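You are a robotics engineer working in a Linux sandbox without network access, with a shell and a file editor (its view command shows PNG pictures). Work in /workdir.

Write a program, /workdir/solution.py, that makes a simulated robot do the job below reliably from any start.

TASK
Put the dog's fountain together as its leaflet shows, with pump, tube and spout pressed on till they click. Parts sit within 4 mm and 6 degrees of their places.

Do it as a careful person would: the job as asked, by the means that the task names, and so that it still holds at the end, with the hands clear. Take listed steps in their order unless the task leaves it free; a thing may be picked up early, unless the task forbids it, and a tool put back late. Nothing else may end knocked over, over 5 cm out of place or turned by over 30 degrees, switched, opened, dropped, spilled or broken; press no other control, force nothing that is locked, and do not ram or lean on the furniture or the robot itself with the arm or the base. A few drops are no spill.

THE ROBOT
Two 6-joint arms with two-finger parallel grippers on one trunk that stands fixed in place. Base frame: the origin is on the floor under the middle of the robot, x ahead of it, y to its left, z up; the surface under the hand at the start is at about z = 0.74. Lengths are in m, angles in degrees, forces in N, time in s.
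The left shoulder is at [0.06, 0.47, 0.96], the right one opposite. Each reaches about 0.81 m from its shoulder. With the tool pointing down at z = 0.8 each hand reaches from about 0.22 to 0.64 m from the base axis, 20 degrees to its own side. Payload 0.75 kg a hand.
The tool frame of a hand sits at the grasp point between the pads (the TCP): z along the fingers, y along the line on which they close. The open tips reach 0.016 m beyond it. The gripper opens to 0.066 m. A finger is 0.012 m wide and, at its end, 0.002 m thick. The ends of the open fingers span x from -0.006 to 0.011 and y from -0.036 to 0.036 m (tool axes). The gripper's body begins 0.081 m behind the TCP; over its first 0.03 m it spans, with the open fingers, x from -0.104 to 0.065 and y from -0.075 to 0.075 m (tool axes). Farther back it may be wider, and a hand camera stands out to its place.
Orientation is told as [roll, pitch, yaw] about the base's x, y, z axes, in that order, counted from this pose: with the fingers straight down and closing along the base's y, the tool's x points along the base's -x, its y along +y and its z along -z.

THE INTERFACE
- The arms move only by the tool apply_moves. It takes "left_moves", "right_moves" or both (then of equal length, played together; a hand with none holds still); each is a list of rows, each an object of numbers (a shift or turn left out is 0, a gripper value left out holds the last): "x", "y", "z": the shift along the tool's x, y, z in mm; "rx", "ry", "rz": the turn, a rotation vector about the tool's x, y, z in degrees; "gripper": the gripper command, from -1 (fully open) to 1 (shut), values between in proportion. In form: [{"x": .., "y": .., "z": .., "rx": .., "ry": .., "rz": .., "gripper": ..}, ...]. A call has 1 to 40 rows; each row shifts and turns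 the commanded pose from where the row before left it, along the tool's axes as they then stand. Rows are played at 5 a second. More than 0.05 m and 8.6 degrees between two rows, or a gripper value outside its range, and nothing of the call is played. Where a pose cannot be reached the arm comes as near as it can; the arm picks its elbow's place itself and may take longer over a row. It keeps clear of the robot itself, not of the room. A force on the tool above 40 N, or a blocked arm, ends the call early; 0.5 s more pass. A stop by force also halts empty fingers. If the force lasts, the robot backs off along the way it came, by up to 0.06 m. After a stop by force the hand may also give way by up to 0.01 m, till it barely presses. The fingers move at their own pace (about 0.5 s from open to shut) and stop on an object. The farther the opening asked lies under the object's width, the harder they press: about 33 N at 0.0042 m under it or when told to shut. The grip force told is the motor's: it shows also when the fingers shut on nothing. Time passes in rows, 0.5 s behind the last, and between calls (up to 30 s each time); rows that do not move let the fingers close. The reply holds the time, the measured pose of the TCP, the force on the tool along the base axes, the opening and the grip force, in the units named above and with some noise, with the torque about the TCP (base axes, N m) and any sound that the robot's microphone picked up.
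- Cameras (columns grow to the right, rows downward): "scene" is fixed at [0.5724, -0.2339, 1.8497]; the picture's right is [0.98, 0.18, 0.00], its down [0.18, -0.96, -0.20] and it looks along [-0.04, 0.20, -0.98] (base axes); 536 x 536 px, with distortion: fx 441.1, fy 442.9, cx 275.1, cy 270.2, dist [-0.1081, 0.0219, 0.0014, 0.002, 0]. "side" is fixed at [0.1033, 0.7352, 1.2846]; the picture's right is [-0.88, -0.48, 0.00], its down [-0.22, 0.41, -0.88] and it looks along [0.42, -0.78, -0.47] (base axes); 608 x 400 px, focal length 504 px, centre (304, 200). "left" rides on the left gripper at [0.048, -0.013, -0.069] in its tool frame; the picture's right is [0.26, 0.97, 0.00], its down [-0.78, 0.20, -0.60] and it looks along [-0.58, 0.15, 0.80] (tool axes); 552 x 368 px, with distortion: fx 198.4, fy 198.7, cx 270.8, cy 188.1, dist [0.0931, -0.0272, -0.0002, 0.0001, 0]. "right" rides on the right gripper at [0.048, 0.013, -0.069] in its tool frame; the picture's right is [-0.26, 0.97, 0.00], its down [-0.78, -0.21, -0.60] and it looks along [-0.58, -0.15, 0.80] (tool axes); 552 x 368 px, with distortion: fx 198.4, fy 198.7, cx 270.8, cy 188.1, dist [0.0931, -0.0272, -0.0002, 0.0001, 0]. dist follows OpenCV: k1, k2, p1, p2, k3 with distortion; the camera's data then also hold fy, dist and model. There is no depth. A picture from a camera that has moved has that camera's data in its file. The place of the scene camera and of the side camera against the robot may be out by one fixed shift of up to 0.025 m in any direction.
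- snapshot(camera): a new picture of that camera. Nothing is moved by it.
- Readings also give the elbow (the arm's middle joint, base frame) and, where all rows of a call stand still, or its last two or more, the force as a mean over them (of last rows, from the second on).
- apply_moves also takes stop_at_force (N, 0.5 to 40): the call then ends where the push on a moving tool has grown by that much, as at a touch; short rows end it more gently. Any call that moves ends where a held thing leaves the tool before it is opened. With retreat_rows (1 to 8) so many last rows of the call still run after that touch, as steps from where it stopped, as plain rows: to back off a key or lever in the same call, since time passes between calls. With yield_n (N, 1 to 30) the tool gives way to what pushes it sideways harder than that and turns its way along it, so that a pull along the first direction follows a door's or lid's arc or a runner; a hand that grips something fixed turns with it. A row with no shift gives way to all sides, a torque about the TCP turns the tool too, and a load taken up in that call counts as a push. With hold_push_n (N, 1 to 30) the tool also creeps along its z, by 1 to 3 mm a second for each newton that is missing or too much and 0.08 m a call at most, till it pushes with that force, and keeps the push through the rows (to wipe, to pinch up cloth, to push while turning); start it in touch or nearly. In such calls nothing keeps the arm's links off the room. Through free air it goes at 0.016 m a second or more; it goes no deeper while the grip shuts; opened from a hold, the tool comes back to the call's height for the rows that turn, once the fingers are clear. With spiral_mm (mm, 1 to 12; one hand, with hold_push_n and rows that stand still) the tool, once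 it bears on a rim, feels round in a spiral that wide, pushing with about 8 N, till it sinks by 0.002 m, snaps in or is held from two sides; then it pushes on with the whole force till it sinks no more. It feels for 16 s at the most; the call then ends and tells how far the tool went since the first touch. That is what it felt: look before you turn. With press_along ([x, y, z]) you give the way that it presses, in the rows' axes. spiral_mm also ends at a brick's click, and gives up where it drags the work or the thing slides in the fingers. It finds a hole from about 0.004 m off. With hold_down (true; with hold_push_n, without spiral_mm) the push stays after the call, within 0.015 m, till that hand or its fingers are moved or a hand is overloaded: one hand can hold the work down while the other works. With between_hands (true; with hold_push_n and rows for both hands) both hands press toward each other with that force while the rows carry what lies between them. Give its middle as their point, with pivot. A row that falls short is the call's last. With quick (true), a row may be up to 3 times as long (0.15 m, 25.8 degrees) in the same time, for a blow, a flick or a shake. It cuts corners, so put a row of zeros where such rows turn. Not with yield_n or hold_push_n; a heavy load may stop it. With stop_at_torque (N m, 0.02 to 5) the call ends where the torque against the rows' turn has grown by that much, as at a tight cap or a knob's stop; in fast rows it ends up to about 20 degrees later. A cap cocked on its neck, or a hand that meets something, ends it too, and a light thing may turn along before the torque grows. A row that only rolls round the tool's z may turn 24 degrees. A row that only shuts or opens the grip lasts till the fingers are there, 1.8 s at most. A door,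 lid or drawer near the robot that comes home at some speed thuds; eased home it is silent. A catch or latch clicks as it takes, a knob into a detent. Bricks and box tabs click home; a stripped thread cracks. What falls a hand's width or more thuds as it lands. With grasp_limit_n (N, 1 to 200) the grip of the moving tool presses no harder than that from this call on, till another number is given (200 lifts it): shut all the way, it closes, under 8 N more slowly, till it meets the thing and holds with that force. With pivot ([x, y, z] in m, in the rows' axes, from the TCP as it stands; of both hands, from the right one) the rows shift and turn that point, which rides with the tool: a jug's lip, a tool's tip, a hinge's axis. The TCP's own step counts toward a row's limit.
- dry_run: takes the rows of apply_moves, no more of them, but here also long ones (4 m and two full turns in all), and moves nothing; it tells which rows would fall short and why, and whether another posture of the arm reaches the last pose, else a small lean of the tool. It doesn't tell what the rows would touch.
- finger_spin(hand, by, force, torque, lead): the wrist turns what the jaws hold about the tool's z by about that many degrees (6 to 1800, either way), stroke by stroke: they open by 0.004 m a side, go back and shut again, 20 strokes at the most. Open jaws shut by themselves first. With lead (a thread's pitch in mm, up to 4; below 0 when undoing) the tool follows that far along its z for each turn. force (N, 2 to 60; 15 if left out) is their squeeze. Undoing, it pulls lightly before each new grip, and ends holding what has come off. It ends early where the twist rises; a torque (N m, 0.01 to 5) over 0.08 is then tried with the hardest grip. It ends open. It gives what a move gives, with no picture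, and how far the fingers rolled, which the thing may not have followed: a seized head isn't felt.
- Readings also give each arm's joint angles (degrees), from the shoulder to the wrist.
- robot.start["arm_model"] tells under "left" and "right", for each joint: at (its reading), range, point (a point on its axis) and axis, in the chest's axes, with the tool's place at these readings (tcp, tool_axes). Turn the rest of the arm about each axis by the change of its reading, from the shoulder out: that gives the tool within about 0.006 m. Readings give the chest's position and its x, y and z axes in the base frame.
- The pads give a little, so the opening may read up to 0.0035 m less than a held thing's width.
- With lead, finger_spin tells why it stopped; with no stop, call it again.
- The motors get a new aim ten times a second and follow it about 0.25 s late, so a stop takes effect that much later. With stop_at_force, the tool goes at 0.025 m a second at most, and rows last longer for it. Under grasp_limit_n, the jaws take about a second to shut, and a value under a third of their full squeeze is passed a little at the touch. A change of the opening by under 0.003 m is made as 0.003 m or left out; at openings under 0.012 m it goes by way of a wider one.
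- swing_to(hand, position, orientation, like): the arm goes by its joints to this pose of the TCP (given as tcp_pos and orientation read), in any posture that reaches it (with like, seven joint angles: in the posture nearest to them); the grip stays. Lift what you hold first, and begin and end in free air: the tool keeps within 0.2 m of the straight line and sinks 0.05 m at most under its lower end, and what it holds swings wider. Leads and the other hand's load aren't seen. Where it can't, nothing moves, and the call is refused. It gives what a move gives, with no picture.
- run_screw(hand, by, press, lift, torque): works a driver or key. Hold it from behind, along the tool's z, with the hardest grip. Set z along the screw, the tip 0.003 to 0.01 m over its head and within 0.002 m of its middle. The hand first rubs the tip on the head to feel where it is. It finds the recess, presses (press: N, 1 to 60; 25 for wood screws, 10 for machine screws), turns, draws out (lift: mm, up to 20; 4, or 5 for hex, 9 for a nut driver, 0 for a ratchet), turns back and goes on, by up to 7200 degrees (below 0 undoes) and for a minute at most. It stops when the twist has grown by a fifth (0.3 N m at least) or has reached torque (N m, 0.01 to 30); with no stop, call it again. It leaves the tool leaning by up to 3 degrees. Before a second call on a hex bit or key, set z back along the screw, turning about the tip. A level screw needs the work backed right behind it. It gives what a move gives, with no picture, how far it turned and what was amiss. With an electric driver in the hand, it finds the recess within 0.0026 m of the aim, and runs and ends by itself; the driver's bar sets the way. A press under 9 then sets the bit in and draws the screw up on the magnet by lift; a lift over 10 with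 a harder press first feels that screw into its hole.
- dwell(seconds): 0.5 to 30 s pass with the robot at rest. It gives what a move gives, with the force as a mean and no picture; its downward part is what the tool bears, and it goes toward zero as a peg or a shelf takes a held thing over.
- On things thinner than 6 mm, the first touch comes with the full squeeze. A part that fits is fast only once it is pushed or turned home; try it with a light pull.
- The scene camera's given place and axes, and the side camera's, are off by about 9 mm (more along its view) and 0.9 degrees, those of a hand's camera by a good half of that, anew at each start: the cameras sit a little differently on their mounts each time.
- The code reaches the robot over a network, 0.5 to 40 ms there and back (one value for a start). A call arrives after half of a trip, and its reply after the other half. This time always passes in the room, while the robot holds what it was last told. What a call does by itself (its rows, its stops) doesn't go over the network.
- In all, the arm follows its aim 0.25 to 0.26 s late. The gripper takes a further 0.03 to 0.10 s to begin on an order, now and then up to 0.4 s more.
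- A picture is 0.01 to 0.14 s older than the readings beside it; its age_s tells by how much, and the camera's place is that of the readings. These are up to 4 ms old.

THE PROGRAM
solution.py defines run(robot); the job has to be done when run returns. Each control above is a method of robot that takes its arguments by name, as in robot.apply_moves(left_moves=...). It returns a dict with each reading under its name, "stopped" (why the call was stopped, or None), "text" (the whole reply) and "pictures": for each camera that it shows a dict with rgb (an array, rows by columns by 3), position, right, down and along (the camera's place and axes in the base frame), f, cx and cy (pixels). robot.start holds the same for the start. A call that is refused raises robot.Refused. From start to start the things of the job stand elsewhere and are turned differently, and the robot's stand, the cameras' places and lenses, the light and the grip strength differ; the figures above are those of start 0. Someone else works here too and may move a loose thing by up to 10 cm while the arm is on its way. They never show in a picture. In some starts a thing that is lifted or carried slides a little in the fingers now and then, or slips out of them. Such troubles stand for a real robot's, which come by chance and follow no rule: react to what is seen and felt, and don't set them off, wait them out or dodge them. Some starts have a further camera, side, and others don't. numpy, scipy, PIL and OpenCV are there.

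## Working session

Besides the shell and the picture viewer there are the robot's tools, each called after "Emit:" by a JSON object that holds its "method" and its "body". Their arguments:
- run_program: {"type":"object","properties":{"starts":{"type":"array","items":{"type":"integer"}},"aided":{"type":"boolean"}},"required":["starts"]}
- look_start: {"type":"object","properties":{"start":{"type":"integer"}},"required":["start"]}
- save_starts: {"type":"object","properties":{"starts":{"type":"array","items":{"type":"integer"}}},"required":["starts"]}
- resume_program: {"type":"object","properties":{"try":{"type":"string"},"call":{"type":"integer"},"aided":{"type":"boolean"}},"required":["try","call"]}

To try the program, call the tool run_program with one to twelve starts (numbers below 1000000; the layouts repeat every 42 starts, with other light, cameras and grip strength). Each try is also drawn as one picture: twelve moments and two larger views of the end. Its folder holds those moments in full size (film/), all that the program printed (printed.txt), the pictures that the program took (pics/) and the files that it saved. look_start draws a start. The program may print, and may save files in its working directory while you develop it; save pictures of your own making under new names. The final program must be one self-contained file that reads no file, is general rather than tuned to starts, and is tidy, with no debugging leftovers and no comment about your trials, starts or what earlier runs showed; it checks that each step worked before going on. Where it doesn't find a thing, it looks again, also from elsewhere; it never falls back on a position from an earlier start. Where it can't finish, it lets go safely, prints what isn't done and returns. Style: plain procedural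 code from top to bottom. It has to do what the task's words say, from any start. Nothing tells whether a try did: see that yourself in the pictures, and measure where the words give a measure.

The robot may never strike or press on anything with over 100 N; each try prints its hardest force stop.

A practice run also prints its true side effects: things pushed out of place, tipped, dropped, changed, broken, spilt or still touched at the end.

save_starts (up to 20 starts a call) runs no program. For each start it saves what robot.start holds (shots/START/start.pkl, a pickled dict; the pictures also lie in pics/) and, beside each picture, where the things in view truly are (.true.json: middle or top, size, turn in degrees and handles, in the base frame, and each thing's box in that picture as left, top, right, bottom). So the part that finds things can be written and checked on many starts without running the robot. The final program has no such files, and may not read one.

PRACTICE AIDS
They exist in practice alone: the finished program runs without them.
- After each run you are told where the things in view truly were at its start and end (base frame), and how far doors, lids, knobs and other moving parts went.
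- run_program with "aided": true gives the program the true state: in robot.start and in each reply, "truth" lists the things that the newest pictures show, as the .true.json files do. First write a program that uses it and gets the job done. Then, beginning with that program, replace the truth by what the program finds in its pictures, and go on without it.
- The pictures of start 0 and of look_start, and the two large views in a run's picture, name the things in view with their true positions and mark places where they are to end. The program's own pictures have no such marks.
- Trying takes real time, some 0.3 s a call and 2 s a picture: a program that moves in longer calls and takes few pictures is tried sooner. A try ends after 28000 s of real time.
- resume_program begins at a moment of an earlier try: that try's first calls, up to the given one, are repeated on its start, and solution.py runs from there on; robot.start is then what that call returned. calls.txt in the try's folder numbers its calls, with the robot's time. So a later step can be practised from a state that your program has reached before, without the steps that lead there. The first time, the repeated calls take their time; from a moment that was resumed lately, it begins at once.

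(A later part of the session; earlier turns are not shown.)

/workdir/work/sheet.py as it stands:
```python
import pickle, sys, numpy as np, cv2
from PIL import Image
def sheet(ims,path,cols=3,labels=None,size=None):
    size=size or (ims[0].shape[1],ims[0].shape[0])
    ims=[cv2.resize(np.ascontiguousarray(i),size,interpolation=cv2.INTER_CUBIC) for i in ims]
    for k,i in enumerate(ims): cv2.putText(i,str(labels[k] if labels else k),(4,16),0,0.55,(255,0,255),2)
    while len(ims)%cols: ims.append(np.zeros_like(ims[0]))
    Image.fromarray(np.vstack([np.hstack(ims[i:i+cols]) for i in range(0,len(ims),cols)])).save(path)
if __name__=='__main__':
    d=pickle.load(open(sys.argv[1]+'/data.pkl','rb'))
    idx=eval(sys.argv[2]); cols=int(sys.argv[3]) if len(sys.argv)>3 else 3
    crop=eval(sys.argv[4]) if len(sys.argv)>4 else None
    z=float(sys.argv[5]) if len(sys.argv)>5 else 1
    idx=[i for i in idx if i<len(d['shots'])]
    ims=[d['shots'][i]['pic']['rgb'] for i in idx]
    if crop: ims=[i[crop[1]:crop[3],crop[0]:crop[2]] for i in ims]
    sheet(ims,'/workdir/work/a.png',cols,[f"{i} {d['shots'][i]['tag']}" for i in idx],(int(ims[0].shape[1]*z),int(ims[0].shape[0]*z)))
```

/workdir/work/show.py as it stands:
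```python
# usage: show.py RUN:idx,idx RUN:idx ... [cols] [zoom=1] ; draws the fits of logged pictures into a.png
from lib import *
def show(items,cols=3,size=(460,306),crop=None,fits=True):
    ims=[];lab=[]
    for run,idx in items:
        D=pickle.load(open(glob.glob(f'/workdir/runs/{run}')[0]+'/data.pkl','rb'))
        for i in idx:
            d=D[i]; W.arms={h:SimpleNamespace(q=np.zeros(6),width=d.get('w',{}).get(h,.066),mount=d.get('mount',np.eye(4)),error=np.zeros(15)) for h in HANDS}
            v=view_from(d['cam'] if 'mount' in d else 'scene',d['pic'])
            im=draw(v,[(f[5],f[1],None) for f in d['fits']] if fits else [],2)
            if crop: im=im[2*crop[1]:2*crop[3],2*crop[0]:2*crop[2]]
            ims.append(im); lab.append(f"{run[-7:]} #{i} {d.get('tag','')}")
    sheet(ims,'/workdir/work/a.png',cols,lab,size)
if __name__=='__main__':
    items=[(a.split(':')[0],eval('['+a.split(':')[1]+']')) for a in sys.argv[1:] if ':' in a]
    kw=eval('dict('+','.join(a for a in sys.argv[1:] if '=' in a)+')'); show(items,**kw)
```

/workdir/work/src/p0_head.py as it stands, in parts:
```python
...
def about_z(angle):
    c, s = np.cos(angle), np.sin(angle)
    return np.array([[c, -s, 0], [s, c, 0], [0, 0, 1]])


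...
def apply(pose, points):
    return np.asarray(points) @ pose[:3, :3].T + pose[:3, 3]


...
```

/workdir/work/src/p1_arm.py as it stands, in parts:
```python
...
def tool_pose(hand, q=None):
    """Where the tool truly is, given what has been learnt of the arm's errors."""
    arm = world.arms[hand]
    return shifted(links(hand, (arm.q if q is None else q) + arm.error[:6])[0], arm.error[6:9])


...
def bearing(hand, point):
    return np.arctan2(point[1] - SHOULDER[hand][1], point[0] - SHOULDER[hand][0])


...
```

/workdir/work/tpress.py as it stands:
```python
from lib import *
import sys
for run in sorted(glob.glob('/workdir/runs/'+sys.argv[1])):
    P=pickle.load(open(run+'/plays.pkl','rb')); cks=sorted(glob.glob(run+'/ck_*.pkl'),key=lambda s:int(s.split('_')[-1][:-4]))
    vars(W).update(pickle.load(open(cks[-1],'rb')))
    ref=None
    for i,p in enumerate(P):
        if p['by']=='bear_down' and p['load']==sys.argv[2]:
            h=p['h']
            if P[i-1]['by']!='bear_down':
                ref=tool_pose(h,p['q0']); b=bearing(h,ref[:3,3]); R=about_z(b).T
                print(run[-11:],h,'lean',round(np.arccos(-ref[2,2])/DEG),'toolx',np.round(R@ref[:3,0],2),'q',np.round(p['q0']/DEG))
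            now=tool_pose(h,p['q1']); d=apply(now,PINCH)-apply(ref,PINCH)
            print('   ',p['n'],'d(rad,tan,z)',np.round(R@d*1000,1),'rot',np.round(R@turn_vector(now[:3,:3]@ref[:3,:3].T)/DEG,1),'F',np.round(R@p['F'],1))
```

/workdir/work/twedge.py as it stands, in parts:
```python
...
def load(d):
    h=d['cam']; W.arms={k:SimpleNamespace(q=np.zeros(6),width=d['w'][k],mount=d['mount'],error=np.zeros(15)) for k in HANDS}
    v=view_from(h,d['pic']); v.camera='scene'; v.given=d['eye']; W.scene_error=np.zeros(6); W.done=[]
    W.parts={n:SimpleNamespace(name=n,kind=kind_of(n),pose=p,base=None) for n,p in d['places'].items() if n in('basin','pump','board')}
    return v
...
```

View /workdir/work/a.png

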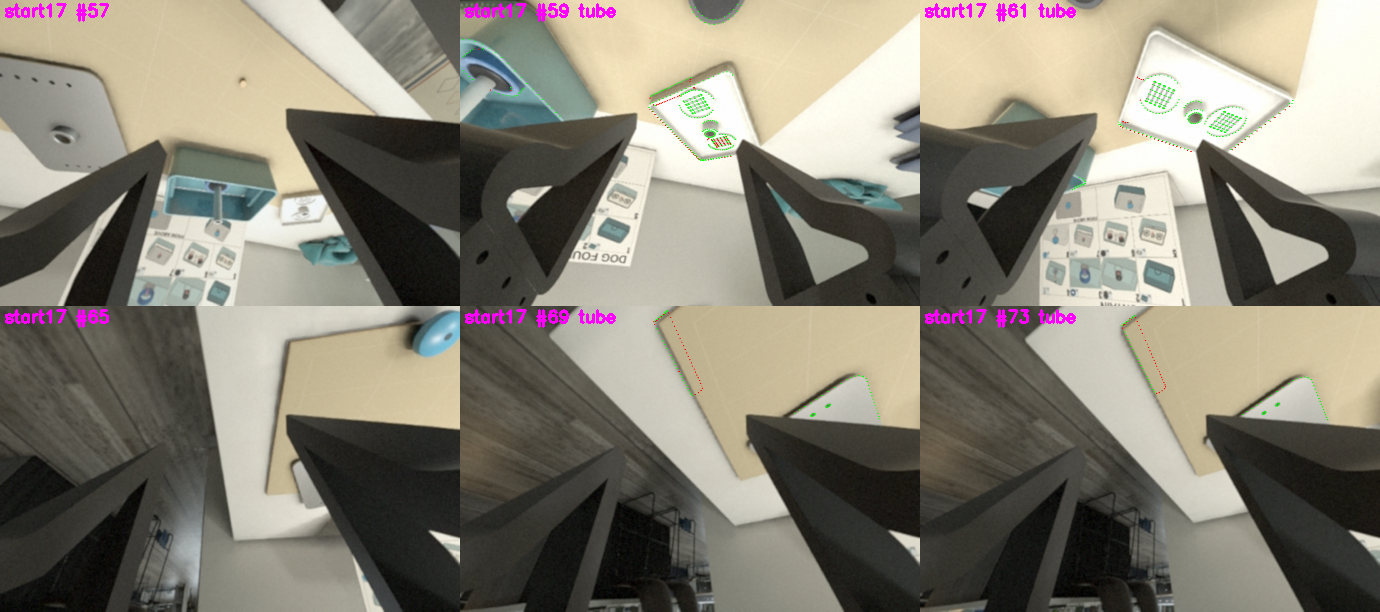

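```bash
cd /workdir; awk '/insert right pump/{c++} c>=1' runs/038_start25/log.txt | head -32 | cut -c1-190; echo; awk '$1>=505 && $1<=640' runs/038_start23/log.txt | cut -c1-190 | head -40; cd work; python3 tpress.py '038_start25' pump | head -16
```

```text
  81   insert right pump d=0.587
  85     look #18 r ok  basi:0.67/78/1[-0.  0.  0.] pump:0.81/55/1[-1.   0.1  1. ] pl | in[-0.3 -0.4 20.8] t0.8 T[5.1 2.9] z63 t1 T[ 542. -123.  787.] t0
  88     look #19 r ok  ba pump:0.78/53/2[-1.2 -0.   1.2] | in[-0.3 -0.3 20.8] t1.3 T[6.1 2.9] z14 t1
  91     settle True [-0.3  0.1  0.1] yaw -0.4 ang 0.5 T[ 2. -0.] z16 t0
  94     sink [ 1.8 -0.   0.3] F[0.8 0.7 6.9]
 105     press_home False [-6.5 12.8  4.6] F[15.   5.9 19.2] cmd 39
 106 >> Trouble: the pump does not click.
 106 regroup [66.0, 38.7]
 107   set_down right pump ()
 112     look #20 r ok  pump:0.81/55/11[-1.2 -1.6  1.8] tr | in[-0.1 -0.3 19.4] t18.8 T[357.  27. 799.] t19
 119     sink [1.8 3.2 2. ] F[-1.8 -1.4  9.7]
 124     look #21 r MISSING  ba pump:0.64/50/34[ -2.5  -4.2 -41.5] pump:0.64/50/34[ -2.5  -4.2 -41.5] ri tr se T[344.   6. 770.] t0
 125 advance pump t=174 cpu=20
 131   look #23 l MISSING  ba tr pump:0.73/58/34[ -2.3  -3.5 -42.6] pump:0.73/58/34[ -2.3  -3.5 -42.6] pl ri fi tu T[344.   6. 770.] t0
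 134   look #24 l MISSING  ba tr pump:0.72/58/36[ -2.1  -3.3 -43.3] pump:0.72/58/36[ -2.1  -3.3 -43.3] ri fi ca tu T[344.   6. 770.] t0
 134   find pump scene NONE
 134   sweep pump
 137     find pump left NONE
 141     find pump right 0.72 [345.9  -1.1 750. ] t0 T[344.   6. 770.] t0
 144   look #27 r ok  ba ri tr pump:0.72/59/0[ 0.   0.2 -0.3] fi tu se T[344.   6. 770.] t0
 144   pick_up right pump lean 10 at [346.   -1.1 750. ]
 149     look #28 r ok  ri pump:0.72/56/1[-0.4 -0.2  0.3] tr fi se T[344.   6. 770.] t0
 154     look #29 r ok  ri pump:0.67/52/0[-0.3 -0.2  0.1] tr fi se T[344.   6. 770.] t0
 168     look #30 r ok  pump:0.82/54/0[ 0.1  0.1 -0.1] ba ri tr | in[-0.1 -0.1 18.4] t1.2 T[345.   8. 878.] t1
 168   pick_up w=38.4
 168   insert right pump d=0.587
 172     look #31 r ok  basi:0.55/62/0[ 0.   0.  -0.1] pump:0.61/41/1[-0.3 -0.3  1. ] | in[-0. -0. 20.] t0.6 T[1. 1.] z60 t1 T[ 541. -124.  787.] t0
 175     look #32 r ok  ba pump:0.70/46/4[-0.7 -1.   1.6] | in[-0.   0.  21.4] t2.4 T[3.1 2.9] z13 t2
 187     settle False [0.7 0.5 0.8] yaw -0.1 ang 0.5 T[-1. -2.] z16 t1
 189     sink [-0.  -0.6  0.5] F[-14.7  -9.6   6.9]
 195       ** heard: snap
 195     press_home True [-0.3 -1.4 -1.3] F[ 5.8  4.8 22. ] cmd 24

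 513     settle False [0.9 2.2 2.9] yaw 0.0 ang 1.7 T[-3.2  3.1] z118 t2
 517     sink [ 2.3  3.4 11.1] F[ -9.1 -12.9   2.6]
 520     look #77 r ok  pl cap:0.69/40/1[ 0.7  0.7 -0.7] tu | in[-0.5  0.7 19.4] t0.2 T[-3.2  3.1] z125 t1
 532     settle False [1.3 2.3 3.7] yaw -0.1 ang 3.0 T[-3.5  2.1] z118 t4
 539     sink [1.8 1.2 9.8] F[-3.5 -5.1  4.9]
 542     look #78 r ok  pl cap:0.68/39/3[ 0.7  0.6 -0.7] tu | in[-0.5  0.7 19.4] t0.7 T[-1.9  0.6] z125 t3
 554     settle False [0.2 1.4 3.8] yaw 0.0 ang 2.0 T[-1.6  1.5] z118 t4
 560     sink [ 1.2  2.8 10.5] F[-11.2 -15.9   2.6]
 563     look #79 r ok  pl cap:0.65/37/2[ 0.7  0.6 -0.7] tu | in[-0.5  0.7 19.3] t0.4 T[-2.6  1.8] z120 t2
 566     settle True [-0.  -0.3 -0.5] yaw 0.0 ang 0.2 T[-1.3  2.5] z115 t2
 570     sink [ 2.   3.2 10.8] F[-4.2 -5.3  4. ]
 573     look #80 r ok  pl cap:0.66/39/2[ 0.7  0.7 -0.7] tu | in[-0.5  0.8 19.3] t0.1 T[-2.6  1.8] z123 t1
 582     settle True [0.2 0.1 0.9] yaw -0.1 ang 0.4 T[-1.2 -0.7] z116 t2
 586     sink [ 1.4  2.5 11.2] F[ -9.1 -12.7   3.7]
 589     look #81 r ok  pl cap:0.62/37/1[ 0.7  0.7 -0.7] | in[-0.5  0.8 19.3] t0.7 T[-2.2 -0.4] z118 t2
 596     settle True [0.1 0.5 1. ] yaw -0.2 ang 0.8 T[-0.1  3.2] z116 t2
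 600     sink [ 2.1  2.9 11.2] F[-7.4 -9.7  3.8]
 603     look #82 r ok  pl cap:0.71/42/2[ 0.9  0.9 -0.8] tu | in[-0.5  0.8 19.2] t0.4 T[-2.   3.7] z124 t1
 615     settle False [0.8 1.3 2.3] yaw 0.2 ang 1.4 T[-4.5  2.4] z117 t2
 620     sink [ 2.9  2.6 11.1] F[-2.8 -4.   3.6]
 623     look #83 r ok  pl cap:0.67/40/2[ 0.8  0.8 -0.8] | in[-0.5  0.8 19.2] t0.4 T[-1.3  2.5] z123 t1
 632     settle True [ 0.1 -0.4 -0.1] yaw -0.2 ang 0.3 T[ 0.7 -1.2] z115 t1
 636     sink [1.3 1.3 0.5] F[ -8.4 -11.7   2.6]
 640       ** heard: snap
 640     press_home True [-1.5 -3.2 -0.5] F[ 5.2  6.  15.7] cmd 18
038_start25 right lean 25 toolx [-0.7  0.5 -0.4] q [ 41.  59.  61. -22.  41.  54.]
    94 d(rad,tan,z) [-0.4  0.  -0.4] rot [ 1.1  0.2 -0.3] F [ 0.5 -0.6 11.2]
    95 d(rad,tan,z) [-1.  -0.2 -0.5] rot [ 2.5  0.2 -1.6] F [ 2. -1. 13.]
    96 d(rad,tan,z) [-0.8 -1.1 -0.2] rot [ 4.4  0.  -3.1] F [ 1.7 -1.2 17.3]
    97 d(rad,tan,z) [-1.  -1.6 -0. ] rot [ 6.7  0.1 -5.2] F [ 2.4 -1.8 19.8]
    98 d(rad,tan,z) [-1.4 -1.8 -0.1] rot [ 9.7  0.1 -7.5] F [ 7.6 -1.8 22.2]
    99 d(rad,tan,z) [-1.5 -2.3 -0. ] rot [ 13.1  -0.  -10.4] F [ 8.6 -1.7 24.6]
    100 d(rad,tan,z) [-2.2 -3.   0.3] rot [ 17.4  -0.  -13.9] F [-2.1 -3.  23.5]
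    101 d(rad,tan,z) [-2.2 -3.7  0.4] rot [ 22.3  -0.1 -18. ] F [11.6 -3.5 25.4]
    102 d(rad,tan,z) [-2.3 -2.1  1.2] rot [ 27.    0.1 -21.1] F [11.3 -3.4 26.7]
    103 d(rad,tan,z) [-2.3  1.7  0.4] rot [ 32.9   0.2 -26.2] F [19.1 -3.4 21.6]
    104 d(rad,tan,z) [-2.4  3.5  0.5] rot [ 37.    0.2 -29.7] F [15.7 -3.8 19.2]
    105 d(rad,tan,z) [-2.5  3.6  0.7] rot [ 37.3   0.2 -29.8] F [-6.2  1.3  3.9]
038_start25 right lean 25 toolx [-0.9 -0.  -0.4] q [59. 55. 70.  3. 29. -4.]
    119 d(rad,tan,z) [-27.4   1.1  42.7] rot [-0.5  6.9  2. ] F [ 3.1  0.5 -6.3]
038_start25 right lean 10 toolx [-0.9 -0.3 -0.2] q [ 34.  65.  46.   5.  59. -19.]
```

```bash
cd /workdir; grep -h -A3 "look.*MISSING.*" runs/03[238]*/log.txt | grep -B1 -A2 shift_basin | head -5; grep -h "shift_basin" runs/038*/log.txt | cut -c1-120; grep -B1 -A8 "shift_basin.*->" runs/038_start26/log.txt | cut -c1-170 | head -50
```

```text
 302     look #46 r MISSING  basi:0.59/11/3[13.7 17.3  0. ] ri tu se T[374. -56. 787.] t0
 302   shift_basin missed by [26.6  1.7]
 302 advance tray t=393 cpu=40
 309   look #48 r ok  basi:0.81/75/12[ 0.5  0.8 -1.3] ri tr pu tu T[374. -56. 787.] t0
--
  48   shift_basin right [551.2 -78.5] -> [ 521.2 -118.5] r0
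  71   shift_basin missed by [9.  3.5]
  43   shift_basin right [537.7 -16.1] -> [507.7 -96.1] r0
  65   shift_basin missed by [2.3 0.3]
 251   shift_basin right [506.7 -98.2] -> [426.7  11.8] r15
 278   shift_basin missed by [4.8 2.6]
  54   shift_basin left [582.9  75.8] -> [562.9 165.8] r15
  77   shift_basin missed by [12.   2.1]
 219   shift_basin left [563.7 177.5] -> [393.7  17.5] r0
 243   shift_basin missed by [8.6 4.8]
  36   shift_basin right [591.5 -81.1] -> [ 521.5 -121.1] r0
  61   shift_basin missed by [18. 10.]
 202   shift_basin right [ 539.6 -124.1] -> [369.6  25.9] r30
 229   shift_basin missed by [10.   8.7]
  40   shift_basin left [612.   44.9] -> [492.   64.9] r0
  68   shift_basin missed by [22.5 13.1]
 255   shift_basin left [514.3  70.1] -> [384.3  70.1] r15
 280   shift_basin missed by [10.2  4.7]
  44   shift_basin right [527.1   6.7] -> [487.1 -63.3] r0
  67   shift_basin missed by [3.9 0.1]
 257   shift_basin right [489.7 -65.8] -> [429.7  24.2] r45
 281   shift_basin missed by [29.   2.4]
 288   shift_basin left [442.3  -2.6] -> [382.3  47.4] r45
 313   shift_basin missed by [20.2 16.4]
  36   shift_basin right [604.8 -87.9] -> [ 544.8 -147.9] r0
  57   shift_basin missed by [14.8  8.5]
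 317   shift_basin right [ 541.5 -133.5] -> [431.5   6.5] r45
 343   shift_basin missed by [3.5 3.1]
 347   shift_basin left [432.4   3. ] -> [362.4  23. ] r0
 374   shift_basin missed by [5.7 2.2]
  40   shift_basin right [549.5 -44.6] -> [509.5 -84.6] r15
  63   shift_basin missed by [5.2 1.5]
 247   shift_basin right [508.4 -89.3] -> [478.4  -9.3] r15
 277   shift_basin missed by [31.5  1.5]
 284   shift_basin right [486.7 -39.6] -> [476.7   0.4] r0
 308   shift_basin missed by [16.   7.3]
 312   shift_basin right [479.2 -15.5] -> [369.2   4.5] r0
 339   shift_basin missed by [4.5 1.9]
  37   look #10 r ok  ba pl ca tr tube:0.66/49/0[-0.1 -0.1  0.1] se T[ 382. -117.  788.] t0
  40   shift_basin right [549.5 -44.6] -> [509.5 -84.6] r15
  44     look #12 r ok  basi:0.79/81/4[-1.  -0.2  0.7] tr se pu tu fi T[547. -51. 787.] t0
  49     look #13 r ok  basi:0.76/62/1[-0.6 -0.1  0. ] tr se tu pu fi T[547. -51. 787.] t0
  63     look #14 r ok  basi:0.72/73/0[-0.2 -0.4  0.5] pl ca tr ri se pu fi T[506. -94. 787.] t0
  63   shift_basin missed by [5.2 1.5]
  63 advance pump t=103 cpu=16
  66   pick_up right pump lean 30 at [410.7 115.6 750.2]
  71     look #16 r ok  pump:0.74/62/2[-0.2 -0.4  0.8] tr se T[411. 111. 770.] t0
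  77     look #17 r ok  pump:0.75/65/0[-0.1 -0.1  0.5] tr se T[411. 111. 770.] t0
--
 244 advance tray t=307 cpu=27
 247   shift_basin right [508.4 -89.3] -> [478.4  -9.3] r15
 252     look #39 r ok  basi:0.83/26/1[-0.   0.5  0.2] ri ca tr tu se fi T[506. -94. 787.] t0
 256     look #40 r ok  basi:0.79/19/0[-0.   0.2  0.5] ri ca tr tu se fi T[506. -94. 787.] t0
 277     look #41 r MISSING  basi:0.60/10/5[ 7.2 27.1  0. ] ri fi T[485. -45. 787.] t0
 277   shift_basin missed by [31.5  1.5]
 277 advance tray t=345 cpu=28
 284   look #43 r ok  basi:0.85/80/12[-0.2 -0.1  0.2] pl ri tu T[485. -45. 787.] t0
 284   shift_basin right [486.7 -39.6] -> [476.7   0.4] r0
 289     look #44 r ok  basi:0.84/28/0[-0.2  0.2  0.5] ri tr tu fi T[485. -45. 787.] t0
 293     look #45 r ok  basi:0.78/19/0[0.2 0.2 0.3] ri tr tu fi T[485. -45. 787.] t0
 308     look #46 r ok  basi:0.79/20/1[ 0.8  1.5 -0.1] ri tr tu fi T[479. -21. 787.] t0
 308   shift_basin missed by [16.   7.3]
 308 advance tray t=383 cpu=31
 312   shift_basin right [479.2 -15.5] -> [369.2   4.5] r0
 317     look #48 r ok  basi:0.84/30/0[0.1 0.3 0.4] ri tr tu fi T[479. -21. 787.] t0
 322     look #49 r ok  basi:0.79/19/0[0.3 0.2 0.2] ri tr tu fi T[479. -21. 787.] t0
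 339     look #50 r ok  basi:0.80/22/0[0.3 0.9 0.1] ri tu fi T[370.  -3. 787.] t0
 339   shift_basin missed by [4.5 1.9]
 339 advance tray t=420 cpu=32
 346   look #52 l ok  basi:0.87/94/3[-0.4  0.   1.4] ri tr pl pu se ca tu T[370.  -3. 787.] t0
 346   pick_up left tray lean -0 at [563.  278.2 749.3]
 351     look #53 l ok  tray:0.87/231/2[ 0.2 -0.5 -0.6] T[567. 271. 762.] t0
```

```bash
cd /workdir/work; export OMP_NUM_THREADS=1 OPENBLAS_NUM_THREADS=1; cat > tnudge.py <<'E'
from lib import *
import sys
run='/workdir/runs/'+sys.argv[1]; a,b=map(int,sys.argv[2:4])
P=pickle.load(open(run+'/plays.pkl','rb')); cks=sorted(glob.glob(run+'/ck_*.pkl'),key=lambda s:int(s.split('_')[-1][:-4]))
vars(W).update(pickle.load(open(cks[-1],'rb')))
np.set_printoptions(precision=2)
for i,p in enumerate(P):
    if a<=p['n']<=b:
        h=p['h']; t0,t1=tool_pose(h,p['q0']),tool_pose(h,p['q1']); R=about_z(bearing(h,t0[:3,3])).T
        d=R@(apply(t1,PINCH)-apply(t0,PINCH))*1000
        s=f"{p['n']} {p['by'][:6]}/{p['up'][:6]} moved {np.round(d,1)}"
        if 'miss' in p: s+=f" want {np.round(R@p['miss']*1000,1)} {'L' if p['lift'] else ' '} qerr {((p['q1']-p['wanted'])/DEG)}"
        else: s+=f" q {np.round(p['q1']/DEG)} lean {np.arccos(-t1[2,2])/DEG:.0f}"
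        print(s,'Fz',p['F'][2])
E
python3 tnudge.py 038_start23 492 545; awk '$1>=470 && $1<=504' ../runs/038_start23/log.txt | cut -c1-190
```

```text
492 follow/glide moved [  1.6   0.5 123.9] q [ 59.  28.  88. -28.  82. 121.] lean 29 Fz -3.8
495 follow/travel moved [287.7 107.2  15.2] q [55. 64. 22. -2. 68. -8.] lean 28 Fz -2.0
498 follow/glide moved [  1.2  -0.9 -29.4] q [55. 64. 29. -2. 61. -8.] lean 29 Fz 0.5
501 follow/settle moved [-1.1  1.6 -9.1] q [55. 64. 31. -1. 59. -8.] lean 29 Fz 0.5
502 follow/settle moved [-1.7 -0.5 -5.9] q [55. 63. 32. -1. 58. -8.] lean 29 Fz -1.2
503 nudge/settle moved [-1.  -0.4  0.7] want [1.1 0.2 1.7] L qerr [ 0.06  0.05 -0.13 -0.4   0.74  0.39] Fz -5.2
504 nudge/settle moved [3.1 0.4 7. ] want [2.2 0.6 1. ]   qerr [ 0.01  0.03 -1.12 -0.07  0.9   0.12] Fz 0.5
505 nudge/settle moved [ -0.8   0.  -10.3] want [-1.2  0.1 -6. ] L qerr [-0.03  0.61 -0.47  0.09  0.24 -0.17] Fz 0.7
506 nudge/settle moved [ 0.5 -0.4  5.3] want [-0.   0.1  4.3] L qerr [ 0.04  0.2  -0.56 -0.33  0.35  0.25] Fz -3.8
507 nudge/settle moved [1.6 0.1 7.8] want [-0.6  0.6 -1. ]   qerr [-0.01 -0.02 -1.33 -0.08  0.77  0.13] Fz -0.1
508 nudge/settle moved [ -0.5   0.8 -12.1] want [-2.4  0.4 -8.8] L qerr [ 0.02  0.99 -1.33  0.04  0.56 -0.13] Fz -1.0
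509 nudge/settle moved [ 0.6 -0.6  9.9] want [-1.5 -0.4  3.3] L qerr [ 0.   -0.33 -0.34 -0.08 -0.15  0.14] Fz -1.6
510 nudge/settle moved [-1.3  0.2 -2.7] want [-2.3  0.2 -6.6] L qerr [-0.   -0.6   0.61 -0.01 -0.65  0.09] Fz 0.6
511 nudge/settle moved [ 1.6 -0.  -4.4] want [-0.9  0.1 -3.9] L qerr [-0.02  0.67 -1.11  0.06  0.2  -0.16] Fz 1.6
512 nudge/settle moved [-0.1  0.5  3.4] want [-2.4  0.1  0.5]   qerr [ 0.02  0.22 -1.14  0.1   0.46 -0.04] Fz 0.1
513 nudge/sink moved [-0.9 -0.8 -7. ] want [-2.3 -0.5 -7. ] L qerr [-0.    0.39 -0.73 -0.09  0.27 -0.04] Fz -0.5
514 nudge/sink moved [1.3 0.1 0.1] want [-1.1  0.4 -7. ] L qerr [ 0.    0.18 -1.55 -0.09  0.85  0.12] Fz 3.2
515 nudge/sink moved [1.8 0.5 0.1] want [-2.4  0.3 -6.5] L qerr [ 0.02  0.71 -2.42 -0.01  0.97 -0.13] Fz 2.0
516 nudge/sink moved [ 0.1 -0.1 -0.1] want [ -4.1  -0.2 -10. ] L qerr [ 0.01 -0.16 -1.22 -0.01  0.12 -0.08] Fz 2.6
517 follow/glide moved [-2.5  0.  11.1] q [55. 64. 30. -1. 59. -8.] lean 30 Fz -0.6
520 follow/settle moved [-0.7 -0.5 -5.4] q [55. 63. 33. -1. 57. -8.] lean 30 Fz -1.1
521 nudge/settle moved [-1.1  1.  -3.2] want [-2.3  1.  -3.5] L qerr [ 0.03  0.07 -0.12 -0.09 -0.18  0.08] Fz 1.7
522 follow/settle moved [ 0.4 -1.   2.5] q [55. 63. 33. -2. 57. -8.] lean 30 Fz -0.8
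523 nudge/settle moved [-0.2  0.2 -2.4] want [-1.5  1.1 -2.9] L qerr [-0.02  0.16 -0.31 -0.17 -0.06  0.14] Fz 1.0
524 nudge/settle moved [2.7 0.5 5.4] want [-1.2  0.8 -0.4]   qerr [ 0.03  0.26 -1.36 -0.16  0.27  0.18] Fz -0.2
525 nudge/settle moved [-0.6  0.3 -5.1] want [-4.   0.2 -5.8] L qerr [-0.03  0.95 -1.91  0.14  0.85  0.05] Fz 1.0
526 nudge/settle moved [ 2.1 -0.4  7.7] want [-3.  -0.2 -0.7]   qerr [ 0.    0.02 -1.33 -0.08 -0.08 -0.03] Fz 0.7
527 nudge/settle moved [-2.   0.6 -5.1] want [-5.3  0.3 -8.4] L qerr [ 0.01  0.59 -1.62  0.06  0.65 -0.05] Fz -1.4
528 nudge/settle moved [0.7 0.5 0.4] want [-2.9 -0.3 -3.3] L qerr [ 0.04  0.68 -1.88  0.11  0.7  -0.02] Fz -1.6
529 nudge/settle moved [-0.7 -1.2 -0.3] want [-3.4 -0.8 -3.8] L qerr [-0.03  0.04 -0.51 -0.01 -0.23 -0.04] Fz -1.4
530 nudge/settle moved [-0.1  0.6 -0.1] want [-2.6  0.4 -3.5] L qerr [-0.02  0.22 -0.89  0.12  0.14 -0.24] Fz -1.2
531 nudge/settle moved [0.3 0.1 0.3] want [-2.4 -0.2 -3.3] L qerr [ 0.04  0.47 -1.47 -0.05  0.54  0.17] Fz -2.0
532 nudge/sink moved [ 0.6 -0.3 -3.5] want [-2.6 -0.3 -7. ] L qerr [ 0.01  0.93 -2.36 -0.03  1.07 -0.1 ] Fz -0.5
533 nudge/sink moved [ 1.5 -0.4 -1.8] want [-3.  0. -7.] L qerr [-0.01  0.55 -1.77 -0.08  0.2   0.06] Fz 0.9
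534 nudge/sink moved [ 0.6  0.3 -0.5] want [-4.5  0.4 -7. ] L qerr [-0.    1.62 -4.2  -0.02  1.79  0.01] Fz 0.1
535 nudge/sink moved [-0.8  0.4 -1.9] want [-4.9  0.1 -6.5] L qerr [ 0.    0.82 -2.25  0.08  0.56 -0.32] Fz -0.3
536 nudge/sink moved [ 3.7 -0.3 -0.4] want [-3.8 -0.2 -7. ] L qerr [ 0.01  1.74 -4.23 -0.    0.66 -0.12] Fz 2.7
537 nudge/sink moved [-4.2 -0.  -0. ] want [-7.7  0.  -6.5] L qerr [-0.02  1.18 -3.36  0.05  1.29 -0.33] Fz 1.5
538 nudge/sink moved [-0.9 -0.6 -0.9] want [ -3.1   0.1 -10. ] L qerr [-0.02 -0.76  0.01 -0.11 -0.23 -0.17] Fz 4.9
539 follow/glide moved [-0.9  0.1 21.7] q [55. 62. 32. -1. 58. -9.] lean 31 Fz 0.4
542 follow/settle moved [ 0.1 -0.  -5.4] q [55. 61. 36. -1. 54. -9.] lean 31 Fz -0.4
543 nudge/settle moved [ 0.4 -1.5 -0.1] want [-1.5 -1.5 -4.4] L qerr [-0.   -0.04 -0.59  0.01  0.17 -0.06] Fz -1.0
544 follow/settle moved [0.6 1.1 1. ] q [55. 62. 35. -1. 55. -9.] lean 31 Fz -0.4
545 nudge/settle moved [-0.9 -0.9 -3.3] want [-2.6 -1.1 -5.3] L qerr [-0.02  0.25 -0.82  0.17  0.45 -0.34] Fz -0.8
 470     look #70 r ok  plat:0.82/133/0[ 0.   0.1 -0.1] tu | off[ 0.9 -0.3 68.1] t0.2 T[-1.   0.3] z68 t0 y0
 470 advance cap t=564 cpu=48
 473   pick_up right cap lean 30 at [ 314.8 -210.8  750.1]
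 478     look #72 r ok  cap:0.87/45/2[ 0.3 -1.  -1.4] T[ 315. -210.  763.] t0
 486     look #73 r ok  cap:0.78/47/1[ 0.1 -0.5 -0.8] T[ 315. -210.  763.] t0
 495     look #74 r ok  cap:0.65/37/1[0.1 0.2 0.1] | in[-0.5  0.6 19.4] t1.1 T[ 318. -207.  909.] t1
 495   pick_up w=40.3
 495   insert right cap d=0.664
 498     look #75 r ok  plat:0.79/129/0[ 0.   0.1 -0.1] cap:0.69/39/1[ 0.7  0.6 -0.7] tu | in[-0.5  0.7 19.4] t0.5 T[-0.7  1.2] z158 t2 | off[ 0.6 -0.2 68.1] t0.2 T[-1.   0.3] z68 t0 y0
 501     look #76 r ok  pl cap:0.71/41/2[ 0.9  0.8 -0.9] tu | in[-0.5  0.7 19.3] t0.4 T[-1.   3.5] z129 t1
```

```bash
cd /workdir/work; export OMP_NUM_THREADS=1 OPENBLAS_NUM_THREADS=1; cat > tnoise.py <<'E'
from lib import *
import sys
rows=[]
for run in sorted(glob.glob('/workdir/runs/'+sys.argv[1])):
    try: P=pickle.load(open(run+'/plays.pkl','rb'))
    except Exception: continue
    cks=sorted(glob.glob(run+'/ck_*.pkl'),key=lambda s:int(s.split('_')[-1][:-4]))
    vars(W).update(pickle.load(open(cks[-1],'rb')))
    for p in P:
        if p['by']=='nudge' and p['up']=='settle':
            h=p['h']; t0,t1=tool_pose(h,p['q0']),tool_pose(h,p['q1']); R=about_z(bearing(h,t0[:3,3])).T
            e=R@(apply(t1,PINCH)-apply(tool_pose(h,p['wanted']),PINCH))*1000
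            rows.append([p['q0'][2]/DEG,p['q0'][4]/DEG,np.arccos(-t1[2,2])/DEG,p['lift'],*e,*((p['q1']-p['wanted'])/DEG)])
A=np.array(rows); np.set_printoptions(precision=2)
for col,nm,edges in((0,'elbow',(0,28,32,36,40,45,50,60,80,130)),(1,'pitch',(0,25,35,45,60,80,130)),(2,'lean',(0,10,20,30,40,60))):
  for a,b in zip(edges,edges[1:]):
    B=A[(A[:,col]>=a)&(A[:,col]<b)&((A[:,0]>40)|(col==0))]
    if len(B): print(nm,a,b,len(B),'mean',B[:,4:7].mean(0),'sd',B[:,4:7].std(0),'qmean',B[:,7:].mean(0),'qsd',B[:,7:].std(0))
E
python3 tnoise.py '03[2-8]*'; grep -h " insert " ../runs/03[238]*/log.txt | awk '{k=$4; if(k=="first"||k=="second")k="filter"; sub("d=","",$NF); a[k]=a[k]" "substr($NF,3,2)} END{for(k in a)print k,a[k]}'
```

```text
cap  58 59 61 52 60 60 60 52 62 61 57 52 60 59 60 59 59 66 60 58 56
plate  58 59 58 58 61 52 60 60 60 52 62 64 57 52 60 59 60 59 59 66 60 58 56
pump  59 58 59 58 60 57 59 59 60 59 60 58 58 58 57 59 60 54 58 58 58 58 59 60 59 58 58 58
ring  59 58 59 58 60 57 59 59 60 60 59 60 58 58 58 58 57 59 60 54 57 58 58 59 60 59 58 58
tube  59 58 59 58 60 57 59 59 60 59 60 58 57 59 60 54 57 58 58 59 60 59 58 58
filter  53 53 58 58 59 59 59 59 53 53 46 46 60 61 61 60 60 60 58 58 53 53 62 64 57 57 62 62 60 60 55 55 59 59 56 56 54 54 54 54 55 55 54 54 56 56
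tray  53 58 59 59 53 46 60 61 60 58 53 62 57 62 60 55 59 56 54 54 55 54 56Traceback (most recent call last):
  File "/workdir/work/tnoise.py", line 8, in <module>
    vars(W).update(pickle.load(open(cks[-1],'rb')))
                                    ~~~^^^^
IndexError: list index out of range
```

```bash
cd /workdir/work; export OMP_NUM_THREADS=1 OPENBLAS_NUM_THREADS=1; python3 tnoise.py '03[238]*'
```

```text
elbow 0 28 119 mean [-0.18 -0.07 -0.41] sd [1.18 0.54 2.6 ] qmean [-0.    0.1  -0.12 -0.02  0.11  0.04] qsd [0.03 0.67 1.38 0.15 0.99 0.22]
elbow 28 32 204 mean [-0.02 -0.03 -0.22] sd [1.13 0.45 2.6 ] qmean [-0.    0.06 -0.08 -0.01  0.07  0.05] qsd [0.03 0.29 0.48 0.13 0.38 0.18]
elbow 32 36 260 mean [ 0.01 -0.02 -0.  ] sd [1.02 0.44 1.84] qmean [ 0.    0.   -0.   -0.01 -0.    0.05] qsd [0.03 0.18 0.31 0.12 0.32 0.18]
elbow 36 40 272 mean [ 0.02 -0.03  0.22] sd [1.   0.43 1.86] qmean [-0.   -0.01 -0.02 -0.01  0.03  0.03] qsd [0.02 0.18 0.22 0.13 0.29 0.18]
elbow 40 45 247 mean [ 0.   -0.03  0.13] sd [0.97 0.46 1.79] qmean [ 0.    0.02 -0.06 -0.01  0.05  0.08] qsd [0.03 0.69 1.27 0.13 1.17 0.23]
elbow 45 50 265 mean [1.25 2.16 1.89] sd [5.32 9.26 7.82] qmean [-0.   -0.18  0.01  0.66 -0.26 -0.5 ] qsd [0.03 0.71 0.19 2.83 1.04 2.35]
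elbow 50 60 170 mean [1.67 7.21 2.89] sd [ 4.79 15.7   7.76] qmean [-0.   -0.11 -0.12  2.48  0.03 -2.  ] qsd [0.04 0.58 1.06 5.42 1.27 4.59]
elbow 60 80 196 mean [0.78 2.49 1.6 ] sd [ 4.08 10.29  7.46] qmean [-0.    0.01 -0.11  1.03  0.22 -1.  ] qsd [0.04 0.48 1.02 4.25 1.5  4.35]
elbow 80 130 248 mean [0.25 0.41 0.5 ] sd [1.27 1.87 1.74] qmean [ 0.   -0.05 -0.13  0.41  0.05 -0.47] qsd [0.1  0.38 0.75 7.05 1.7  7.14]
pitch 0 25 75 mean [0.12 1.03 1.19] sd [1.63 3.12 2.73] qmean [ 0.   -0.19 -0.22  1.21  0.01 -1.42] qsd [ 0.17  0.57  0.98 12.78  2.55 12.91]
pitch 25 35 88 mean [0.27 0.14 0.07] sd [1.22 0.87 0.7 ] qmean [-0.    0.04 -0.15  0.08  0.19 -0.14] qsd [0.05 0.3  0.85 0.53 1.59 0.69]
pitch 35 45 100 mean [0.07 0.09 0.17] sd [1.01 0.69 1.34] qmean [-0.    0.02 -0.11  0.05  0.16 -0.04] qsd [0.03 0.3  0.93 0.32 1.46 0.47]
pitch 45 60 262 mean [1.13 5.06 2.1 ] sd [ 4.03 13.67  7.18] qmean [-0.   -0.06 -0.06  1.84  0.08 -1.52] qsd [0.04 0.4  0.69 5.07 0.98 4.59]
pitch 60 80 573 mean [0.88 1.67 1.43] sd [4.35 8.29 6.61] qmean [-0.   -0.09 -0.05  0.54 -0.08 -0.43] qsd [0.03 0.73 1.02 2.72 1.25 2.46]
pitch 80 130 40 mean [-0.01 -0.01 -0.42] sd [0.66 0.39 1.14] qmean [-0.    0.02  0.04 -0.   -0.05  0.04] qsd [0.02 0.13 0.15 0.11 0.18 0.15]
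lean 0 10 682 mean [ 0.01  0.02 -0.03] sd [0.94 0.5  1.18] qmean [ 0.    0.02 -0.04  0.01  0.05  0.03] qsd [0.03 0.33 0.68 0.18 0.85 0.28]
lean 10 20 325 mean [1.62 4.48 2.55] sd [ 5.2  12.69  7.57] qmean [-0.   -0.18 -0.1   1.44 -0.15 -1.09] qsd [0.04 0.91 1.22 4.09 1.63 3.19]
lean 20 30 79 mean [-0.04  0.19 -0.03] sd [1.46 1.22 1.33] qmean [ 0.    0.04 -0.2   0.21  0.36 -0.23] qsd [0.03 0.38 1.16 1.11 2.34 1.33]
lean 30 40 43 mean [ 7.45 19.4  13.75] sd [ 9.06 22.4  16.2 ] qmean [ -0.02  -0.36  -0.23  10.19   0.5  -10.19] qsd [ 0.08  0.45  0.9  17.8   2.08 18.03]
lean 40 60 9 mean [-1.57  7.12  7.62] sd [0.32 5.18 2.81] qmean [ 0.01 -1.57 -0.01 -3.23 -3.09  2.32] qsd [0.46 0.42 0.06 1.08 0.41 1.34]
```

```bash
cd /workdir; for p in pump tube tray filter plate cap; do echo -n "$p: "; for f in runs/03[2-8]*/log.txt; do awk -v p=$p '/insert |pick_up|set_down|shift_basin/{if(cur==p)printf "| "; cur=""} /insert /{cur=($4=="first"||$4=="second")?"filter":$4} / sink / && cur==p {s=$0; sub(/.*sink \[ */,"",s); sub(/\].*/,"",s); split(s,a," +"); printf "%s ", a[3]}' $f; done; echo; done
```

```text
pump: 1. | 0.6 | 0.7 | 0.5 | 1.4 | 1.1 | 1.2 | 0.2 | 1.4 | 1.3 | 0.9 | 4.6 2.1 | 1.5 | 0.9 | -0.8 | 0.9 | 1.7 | 1.5 | 1.3 1.7 0.1 0.4 1.4 2.1 1.7 -0.1 5.2 5.9 6. 5.9 4.2 5.8 5.5 2.8 | 2.1 | 0.6 | -0.1 | 1.8 | 0.7 | 1.6 | 0.3 | 0.5 | 1.8 | 
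tube: 0.7 | 0.2 | 1.6 | 0.9 | 0.8 | 0.9 | 1.5 | 0.7 | 1.1 | 1.5 | 1.4 | 0.3 | 0.4 | 1.6 | 1.4 | 1.8 | 0.8 | 1.4 | 0.3 | 0.9 | 1.9 | 1.5 | 6.7 -0.4 | 0.7 | 
tray: -1. | 2.3 | -0.8 | -0.3 | -1.2 | -0.4 | 0.1 | -0.6 | -0.6 | -2.5 | -0.9 | -0.7 | -0.3 | 0.3 | 0.3 | -1.4 | -0.4 | -0.6 | 0. | -0.3 | -0.4 | -0.4 | 28.8 1. | 
filter: -0. | -0.3 | -0.2 | -0.3 | -0.8 | 0.3 | -0.2 | -0.2 | -0.5 | -0.7 | -0. | -0.3 | 6. 4.3 6.9 5.3 3.7 5.6 3.4 5.9 | 1.3 | -0.1 | 6.3 5.2 4.4 5.8 4.2 6.4 4.4 3.4 | -0.5 | -0.1 | -1.2 | -0.9 | 0.2 | 0. | 0. | -0.4 | -1.1 | -0.6 | 0.2 | 1. | 0.6 | -4.7 | -0.4 | 1.4 | 0. | -0.5 | 0.2 | -0.1 | 0.2 | -0. | -0.1 | 0. | -0.7 | -0.5 | 0.3 | -0.2 | 0.6 | -0.1 | 
plate: 0.3 | -2. | 37.5 37.4 37.4 4. | 41.2 39.4 38.3 0.9 | -1.2 | 0.4 | -0.3 | 7.3 0.4 | -0.2 | 0.1 | -0.5 | 0. | -0.8 | 0.1 | -0.1 | -0.2 | 0.1 | -1.1 | -1.8 | -0.8 | -0.4 | -0. | 0.6 | 
cap: 0.2 1.7 10.1 -1.1 -0.5 -0.1 -0.2 -0.5 -0.2 -0.3 0.2 -1.4 -1. 11.5 11.1 11.2 11.3 0.5 -0.6 -0.6 -1.5 -1.1 11.1 9.8 10.5 10.8 11.2 11.2 11.1 0.5 0.4 0.9 0.1 
```

```bash
cd /workdir/work; export OMP_NUM_THREADS=1 OPENBLAS_NUM_THREADS=1; awk '$1>=95 && $1<=137' ../runs/038_start17/log.txt | cut -c1-190; python3 tnudge.py 038_start17 116 156 | cut -c1-150
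```

```text
  97     look #20 r ok  pump:0.77/52/1[ 0.5  0.1 -0.7] ba tr | in[ 0.1  0.4 20. ] t1.6 T[357.   8. 877.] t0
  97   pick_up w=38.6
  97   insert right pump d=0.580
 101     look #21 r ok  basi:0.70/42/1[-0.   0.1  0.6] pump:0.82/55/0[ 0.3 -0.  -0.5] | in[ 0.1  0.4 20.1] t0.3 T[-0.7  1.2] z60 t2 T[ 531. -125.  787.] t0
 104     look #22 r ok  ba pump:0.66/45/1[-0.5 -0.3  0.7] | in[ 0.1  0.4 20.6] t1.3 T[0.2 1. ] z13 t2
 106     settle True [0.2 0.3 0.1] yaw 0.5 ang 0.6 T[ 1.  -4.3] z14 t0
 110     sink [3.1 1.7 5.2] F[-3.1 -1.1 11.7]
 113     look #23 r ok  ba pump:0.72/50/0[ 0.4  0.1 -0.5] | in[ 0.1  0.4 20. ] t0.5 T[ 0.1 -4.1] z17 t0
 121     settle True [-0.1  0.1  0.9] yaw -0.0 ang 0.3 T[ 1.  -4.3] z14 t1
 125     sink [3.1 2.  5.9] F[-3.  -2.4 10.4]
 128     look #24 r ok  ba pump:0.76/51/0[ 0.4  0.  -0.5] | in[ 0.   0.4 20.1] t0.7 T[ 0.6 -6.3] z19 t1
 134     settle True [ 0.  -0.   0.4] yaw 0.1 ang 0.1 T[-0.9 -3.9] z14 t1
116 nudge/settle moved [-1.5 -0.8 -3.2] want [-0.7  0.1 -1.7] L qerr [-0.04  0.06  0.15 -0.13 -0.01  0.06] Fz 1.0
117 nudge/settle moved [3.1 0.8 3.1] want [1.  0.9 1.4] L qerr [ 0.02 -0.06 -0.2  -0.08 -0.28 -0.08] Fz -4.5
118 nudge/settle moved [-3.   0.  -3.7] want [-2.4  0.1 -1.7] L qerr [-0.01  0.11  0.17  0.01 -0.09  0.23] Fz 1.1
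119 nudge/settle moved [0.1 0.8 1.7] want [0.9 0.1 2. ] L qerr [ 0.03  0.07 -0.09  0.15  0.28 -0.29] Fz -4.9
120 nudge/settle moved [ 0.7 -0.7  1.2] want [ 0.8 -0.8  0.3]   qerr [-0.06  0.02 -0.27  0.19  0.37 -0.09] Fz -0.8
121 nudge/sink moved [ 1.   0.  -3.9] want [ 0.1 -0.1 -7. ] L qerr [ 0.   -0.3  -0.01  0.03  0.01  0.04] Fz 4.2
122 nudge/sink moved [ 1.6 -0.4 -0.1] want [-1.  -0.2 -7. ] L qerr [ 0.04 -0.51 -0.33 -0.2   0.19  0.38] Fz 8.7
123 nudge/sink moved [ 0. -0.  0.] want [-2.7  0.3 -6.5] L qerr [-0.   -0.63  0.01 -0.07 -0.16  0.19] Fz 8.8
124 nudge/sink moved [ 0.9  0.1 -0. ] want [ -2.7   0.3 -10. ] L qerr [ 0.02 -0.92 -0.1  -0.11 -0.01  0.43] Fz 10.4
125 follow/glide moved [-2.3 -0.4  6.3] q [37. 68. 38. -2. 68. -2.] lean 4 Fz -5.3
128 nudge/settle moved [-1.1 -0.2 -4.8] want [-2.8 -0.2 -5.2] L qerr [-0.01 -0.   -0.05  0.03 -0.34  0.1 ] Fz 2.3
129 nudge/settle moved [-0.9 -0.4 -0.4] want [-1.6 -0.  -0.4]   qerr [-0.   -0.03  0.13 -0.1  -0.31  0.05] Fz -2.6
130 nudge/settle moved [-0.3 -0.1 -1. ] want [-0.6  0.4  0. ]   qerr [-0.01 -0.01  0.22 -0.11 -0.36  0.16] Fz -1.6
131 nudge/settle moved [-1.2  0.5 -0.1] want [-0.3  0.5  1. ]   qerr [ 0.01 -0.03  0.07 -0.02  0.18 -0.07] Fz -1.9
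132 nudge/settle moved [ 1.2  0.1 -1.6] want [ 1.  -0.   1.2]   qerr [ 0.01  0.07  0.2   0.   -0.41  0.05] Fz -3.0
133 nudge/settle moved [-0.2 -0.2  3.1] want [-0.3 -0.2  2.7] L qerr [-0.03  0.15 -0.39  0.06  0.39 -0.12] Fz -5.1
134 nudge/sink moved [ 0.9 -0.1 -3.4] want [-0.  0. -7.] L qerr [ 0.01 -0.45  0.19 -0.04 -0.15  0.26] Fz 5.5
135 nudge/sink moved [ 0.1 -0.1 -0.1] want [-1.1  0.1 -7. ] L qerr [-0.01 -0.54 -0.29 -0.03  0.56  0.24] Fz 8.3
136 nudge/sink moved [ 0.2 -0.   0. ] want [-1.2  0.2 -6.5] L qerr [-0.   -0.48 -0.33 -0.06  0.52  0.25] Fz 7.3
137 nudge/sink moved [ 1.2 -0.  -0. ] want [ -1.3   0.2 -10. ] L qerr [-0.01 -0.73 -0.51 -0.05  0.66  0.13] Fz 11.3
138 follow/glide moved [-4.7  1.   3.8] q [37. 68. 38. -2. 69. -2.] lean 3 Fz -5.6
141 follow/settle moved [ 5.1  1.3 -1.7] q [37. 70. 35. -2. 70. -2.] lean 4 Fz 1.1
142 nudge/settle moved [-0.6  0.1 -0.3] want [-1.1 -1.  -0.8]   qerr [ 0.02  0.07 -0.09  0.22 -0.04  0.07] Fz -2.2
143 nudge/settle moved [-0.2 -0.7  2.6] want [-0.4 -1.1 -0.5]   qerr [-0.   -0.04 -0.43  0.09  0.57 -0.12] Fz -0.4
144 nudge/settle moved [-0.2 -0.8 -5.6] want [-0.1 -0.3 -3.1] L qerr [-0.03  0.31 -0.14 -0.05 -0.06  0.1 ] Fz 1.3
145 nudge/settle moved [-1.   0.5  1.4] want [0.1 0.5 2.5] L qerr [ 0.01 -0.09  0.38 -0.01 -0.13 -0.08] Fz -6.2
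146 nudge/settle moved [ 0.3 -0.1 -1.5] want [ 1.2 -0.1  1.1]   qerr [ 0.03  0.12  0.07 -0.12  0.02  0.29] Fz -2.4
147 nudge/settle moved [-0.6 -0.4  2.7] want [0.8 0.1 2.6] L qerr [-0.01 -0.16  0.29 -0.12  0.11  0.15] Fz -4.5
148 nudge/settle moved [ 2.2  0.2 -0.7] want [ 1.4  0.6 -0.1]   qerr [-0.03 -0.06  0.28 -0.02 -0.57 -0.07] Fz -2.5
149 nudge/settle moved [-0.3  0.1 -0.3] want [-1.   0.4  0.6]   qerr [ 0.01  0.03 -0.01 -0.09 -0.17 -0.11] Fz -1.4
150 nudge/settle moved [-0.7  0.4  0.1] want [-0.7  0.3  0.9]   qerr [ 0.01 -0.01 -0.02  0.02  0.07  0.05] Fz -2.2
151 nudge/sink moved [ 1.9 -0.4 -2.6] want [ 0.2 -0.2 -7. ] L qerr [-0.   -0.47  0.08 -0.05 -0.18  0.09] Fz 7.8
152 nudge/sink moved [ 0. -0.  0.] want [-1.9  0.2 -7. ] L qerr [-0.   -0.45 -0.49 -0.06  0.56  0.08] Fz 7.3
153 nudge/sink moved [ 0.  -0.   0.2] want [-1.8  0.2 -6.5] L qerr [-0.04 -0.4  -0.5   0.05  0.54 -0.12] Fz 6.1
154 nudge/sink moved [0.9 0.  0. ] want [ -1.8   0.2 -10. ] L qerr [-0.03 -0.8  -0.34  0.05  0.45 -0.02] Fz 9.0
155 follow/glide moved [-5.8  0.9  5.1] q [37. 69. 36. -2. 70. -2.] lean 3 Fz -4.4
```

```bash
cd /workdir/work; export OMP_NUM_THREADS=1 OPENBLAS_NUM_THREADS=1; python3 show.py 038_start17:21,22,36,37 cols=2 "size=(690,460)"; cat relerr.py; awk '$1>=40 && $1<=97' ../runs/038_start17/log.txt | cut -c1-170
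```

```text
# relerr.py RUNS : estimate minus truth of (held part - basin) at the looks over the basin, in the tool's level axes (x toward camera)
from lib import *
import collections
A=collections.defaultdict(list)
for f in sorted(sum([glob.glob(f'/workdir/runs/{r}*/data.pkl') for r in sys.argv[1].split(',')],[])):
    D=pickle.load(open(f,'rb')); txt=''; seen=set()
    for i,d in enumerate(D):
        if 'places' not in d or not d['truth']: continue
        name=d['tag']
        if name not in d['places'] or name=='basin' or d['w'][d['cam']]>FITTINGS[kind_of(name)].width+.003: continue
        P=d['places'][name]; B=d['places']['basin']; c=apply(P,[0,0,SHAPES[kind_of(name)].height/2])
        if np.linalg.norm((c-B[:3,3])[:2])>.07 or name in seen: continue
        TB=[t for t in d['truth'] if 'basin' in t['name']]; T=[t for t in d['truth'] if true_pose(t)[0]==kind_of(name)]
        if not T or not TB: continue
        t=min(T,key=lambda t:np.linalg.norm(np.array(t['centre'])-c))
        e=(c-B[:3,3])-(np.array(t['centre'])-[*TB[0]['centre'][:2],.75])
        tool=d['eye']@inverse(d['mount']); x=unit(tool[:3,0]*[1,1,0]); y=np.cross(x,[0,0,1])
        e=np.array([e@x,e@y,e[2]])*1000; seen.add(name); A[kind_of(name)].append(e)
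        txt+=f" {name[:2]}{d['cam'][0]}[{e[0]:.1f} {e[1]:.1f} {e[2]:.1f}]"
    if len(sys.argv)>2: print(f.split('/')[3],txt)
for k,v in A.items(): v=np.array(v); print(k,len(v),'mean',v.mean(0),'sd',v.std(0),'max',np.hypot(v[:,0],v[:,1]).max().round(1))
  41   look #11 l ok  tr ba seco:0.80/64/0[ 0.2 -0.2 -0.6] pu T[376. 136. 757.] t0
  45   look #12 r ok  pl ri ba tr tube:0.66/50/2[ 0.2  0.3 -1.2] T[ 325. -199.  788.] t0
  48   shift_basin right [551.2 -78.5] -> [ 521.2 -118.5] r0
  52     look #14 r ok  basi:0.76/65/2[ 0.1 -0.4  0.5] pl T[555. -79. 787.] t0
  56     look #15 r ok  basi:0.73/58/2[ 0.4 -0.7  0.3] pl T[555. -79. 787.] t0
  71     look #16 r ok  basi:0.76/70/1[-0.1 -0.3  0.4] pl T[ 531. -125.  787.] t0
  71   shift_basin missed by [9.  3.5]
  71 advance pump t=116 cpu=17
  75   pick_up right pump lean 5 at [352.3   6.6 750. ]
  80     look #18 r ok  pump:0.73/59/3[ 0.1  0.3 -1.3] tr se T[356.   7. 770.] t0
  84     look #19 r ok  pump:0.71/58/1[ 0.3  0.2 -1.2] tr se T[356.   7. 770.] t0
  97     look #20 r ok  pump:0.77/52/1[ 0.5  0.1 -0.7] ba tr | in[ 0.1  0.4 20. ] t1.6 T[357.   8. 877.] t0
  97   pick_up w=38.6
  97   insert right pump d=0.580
```

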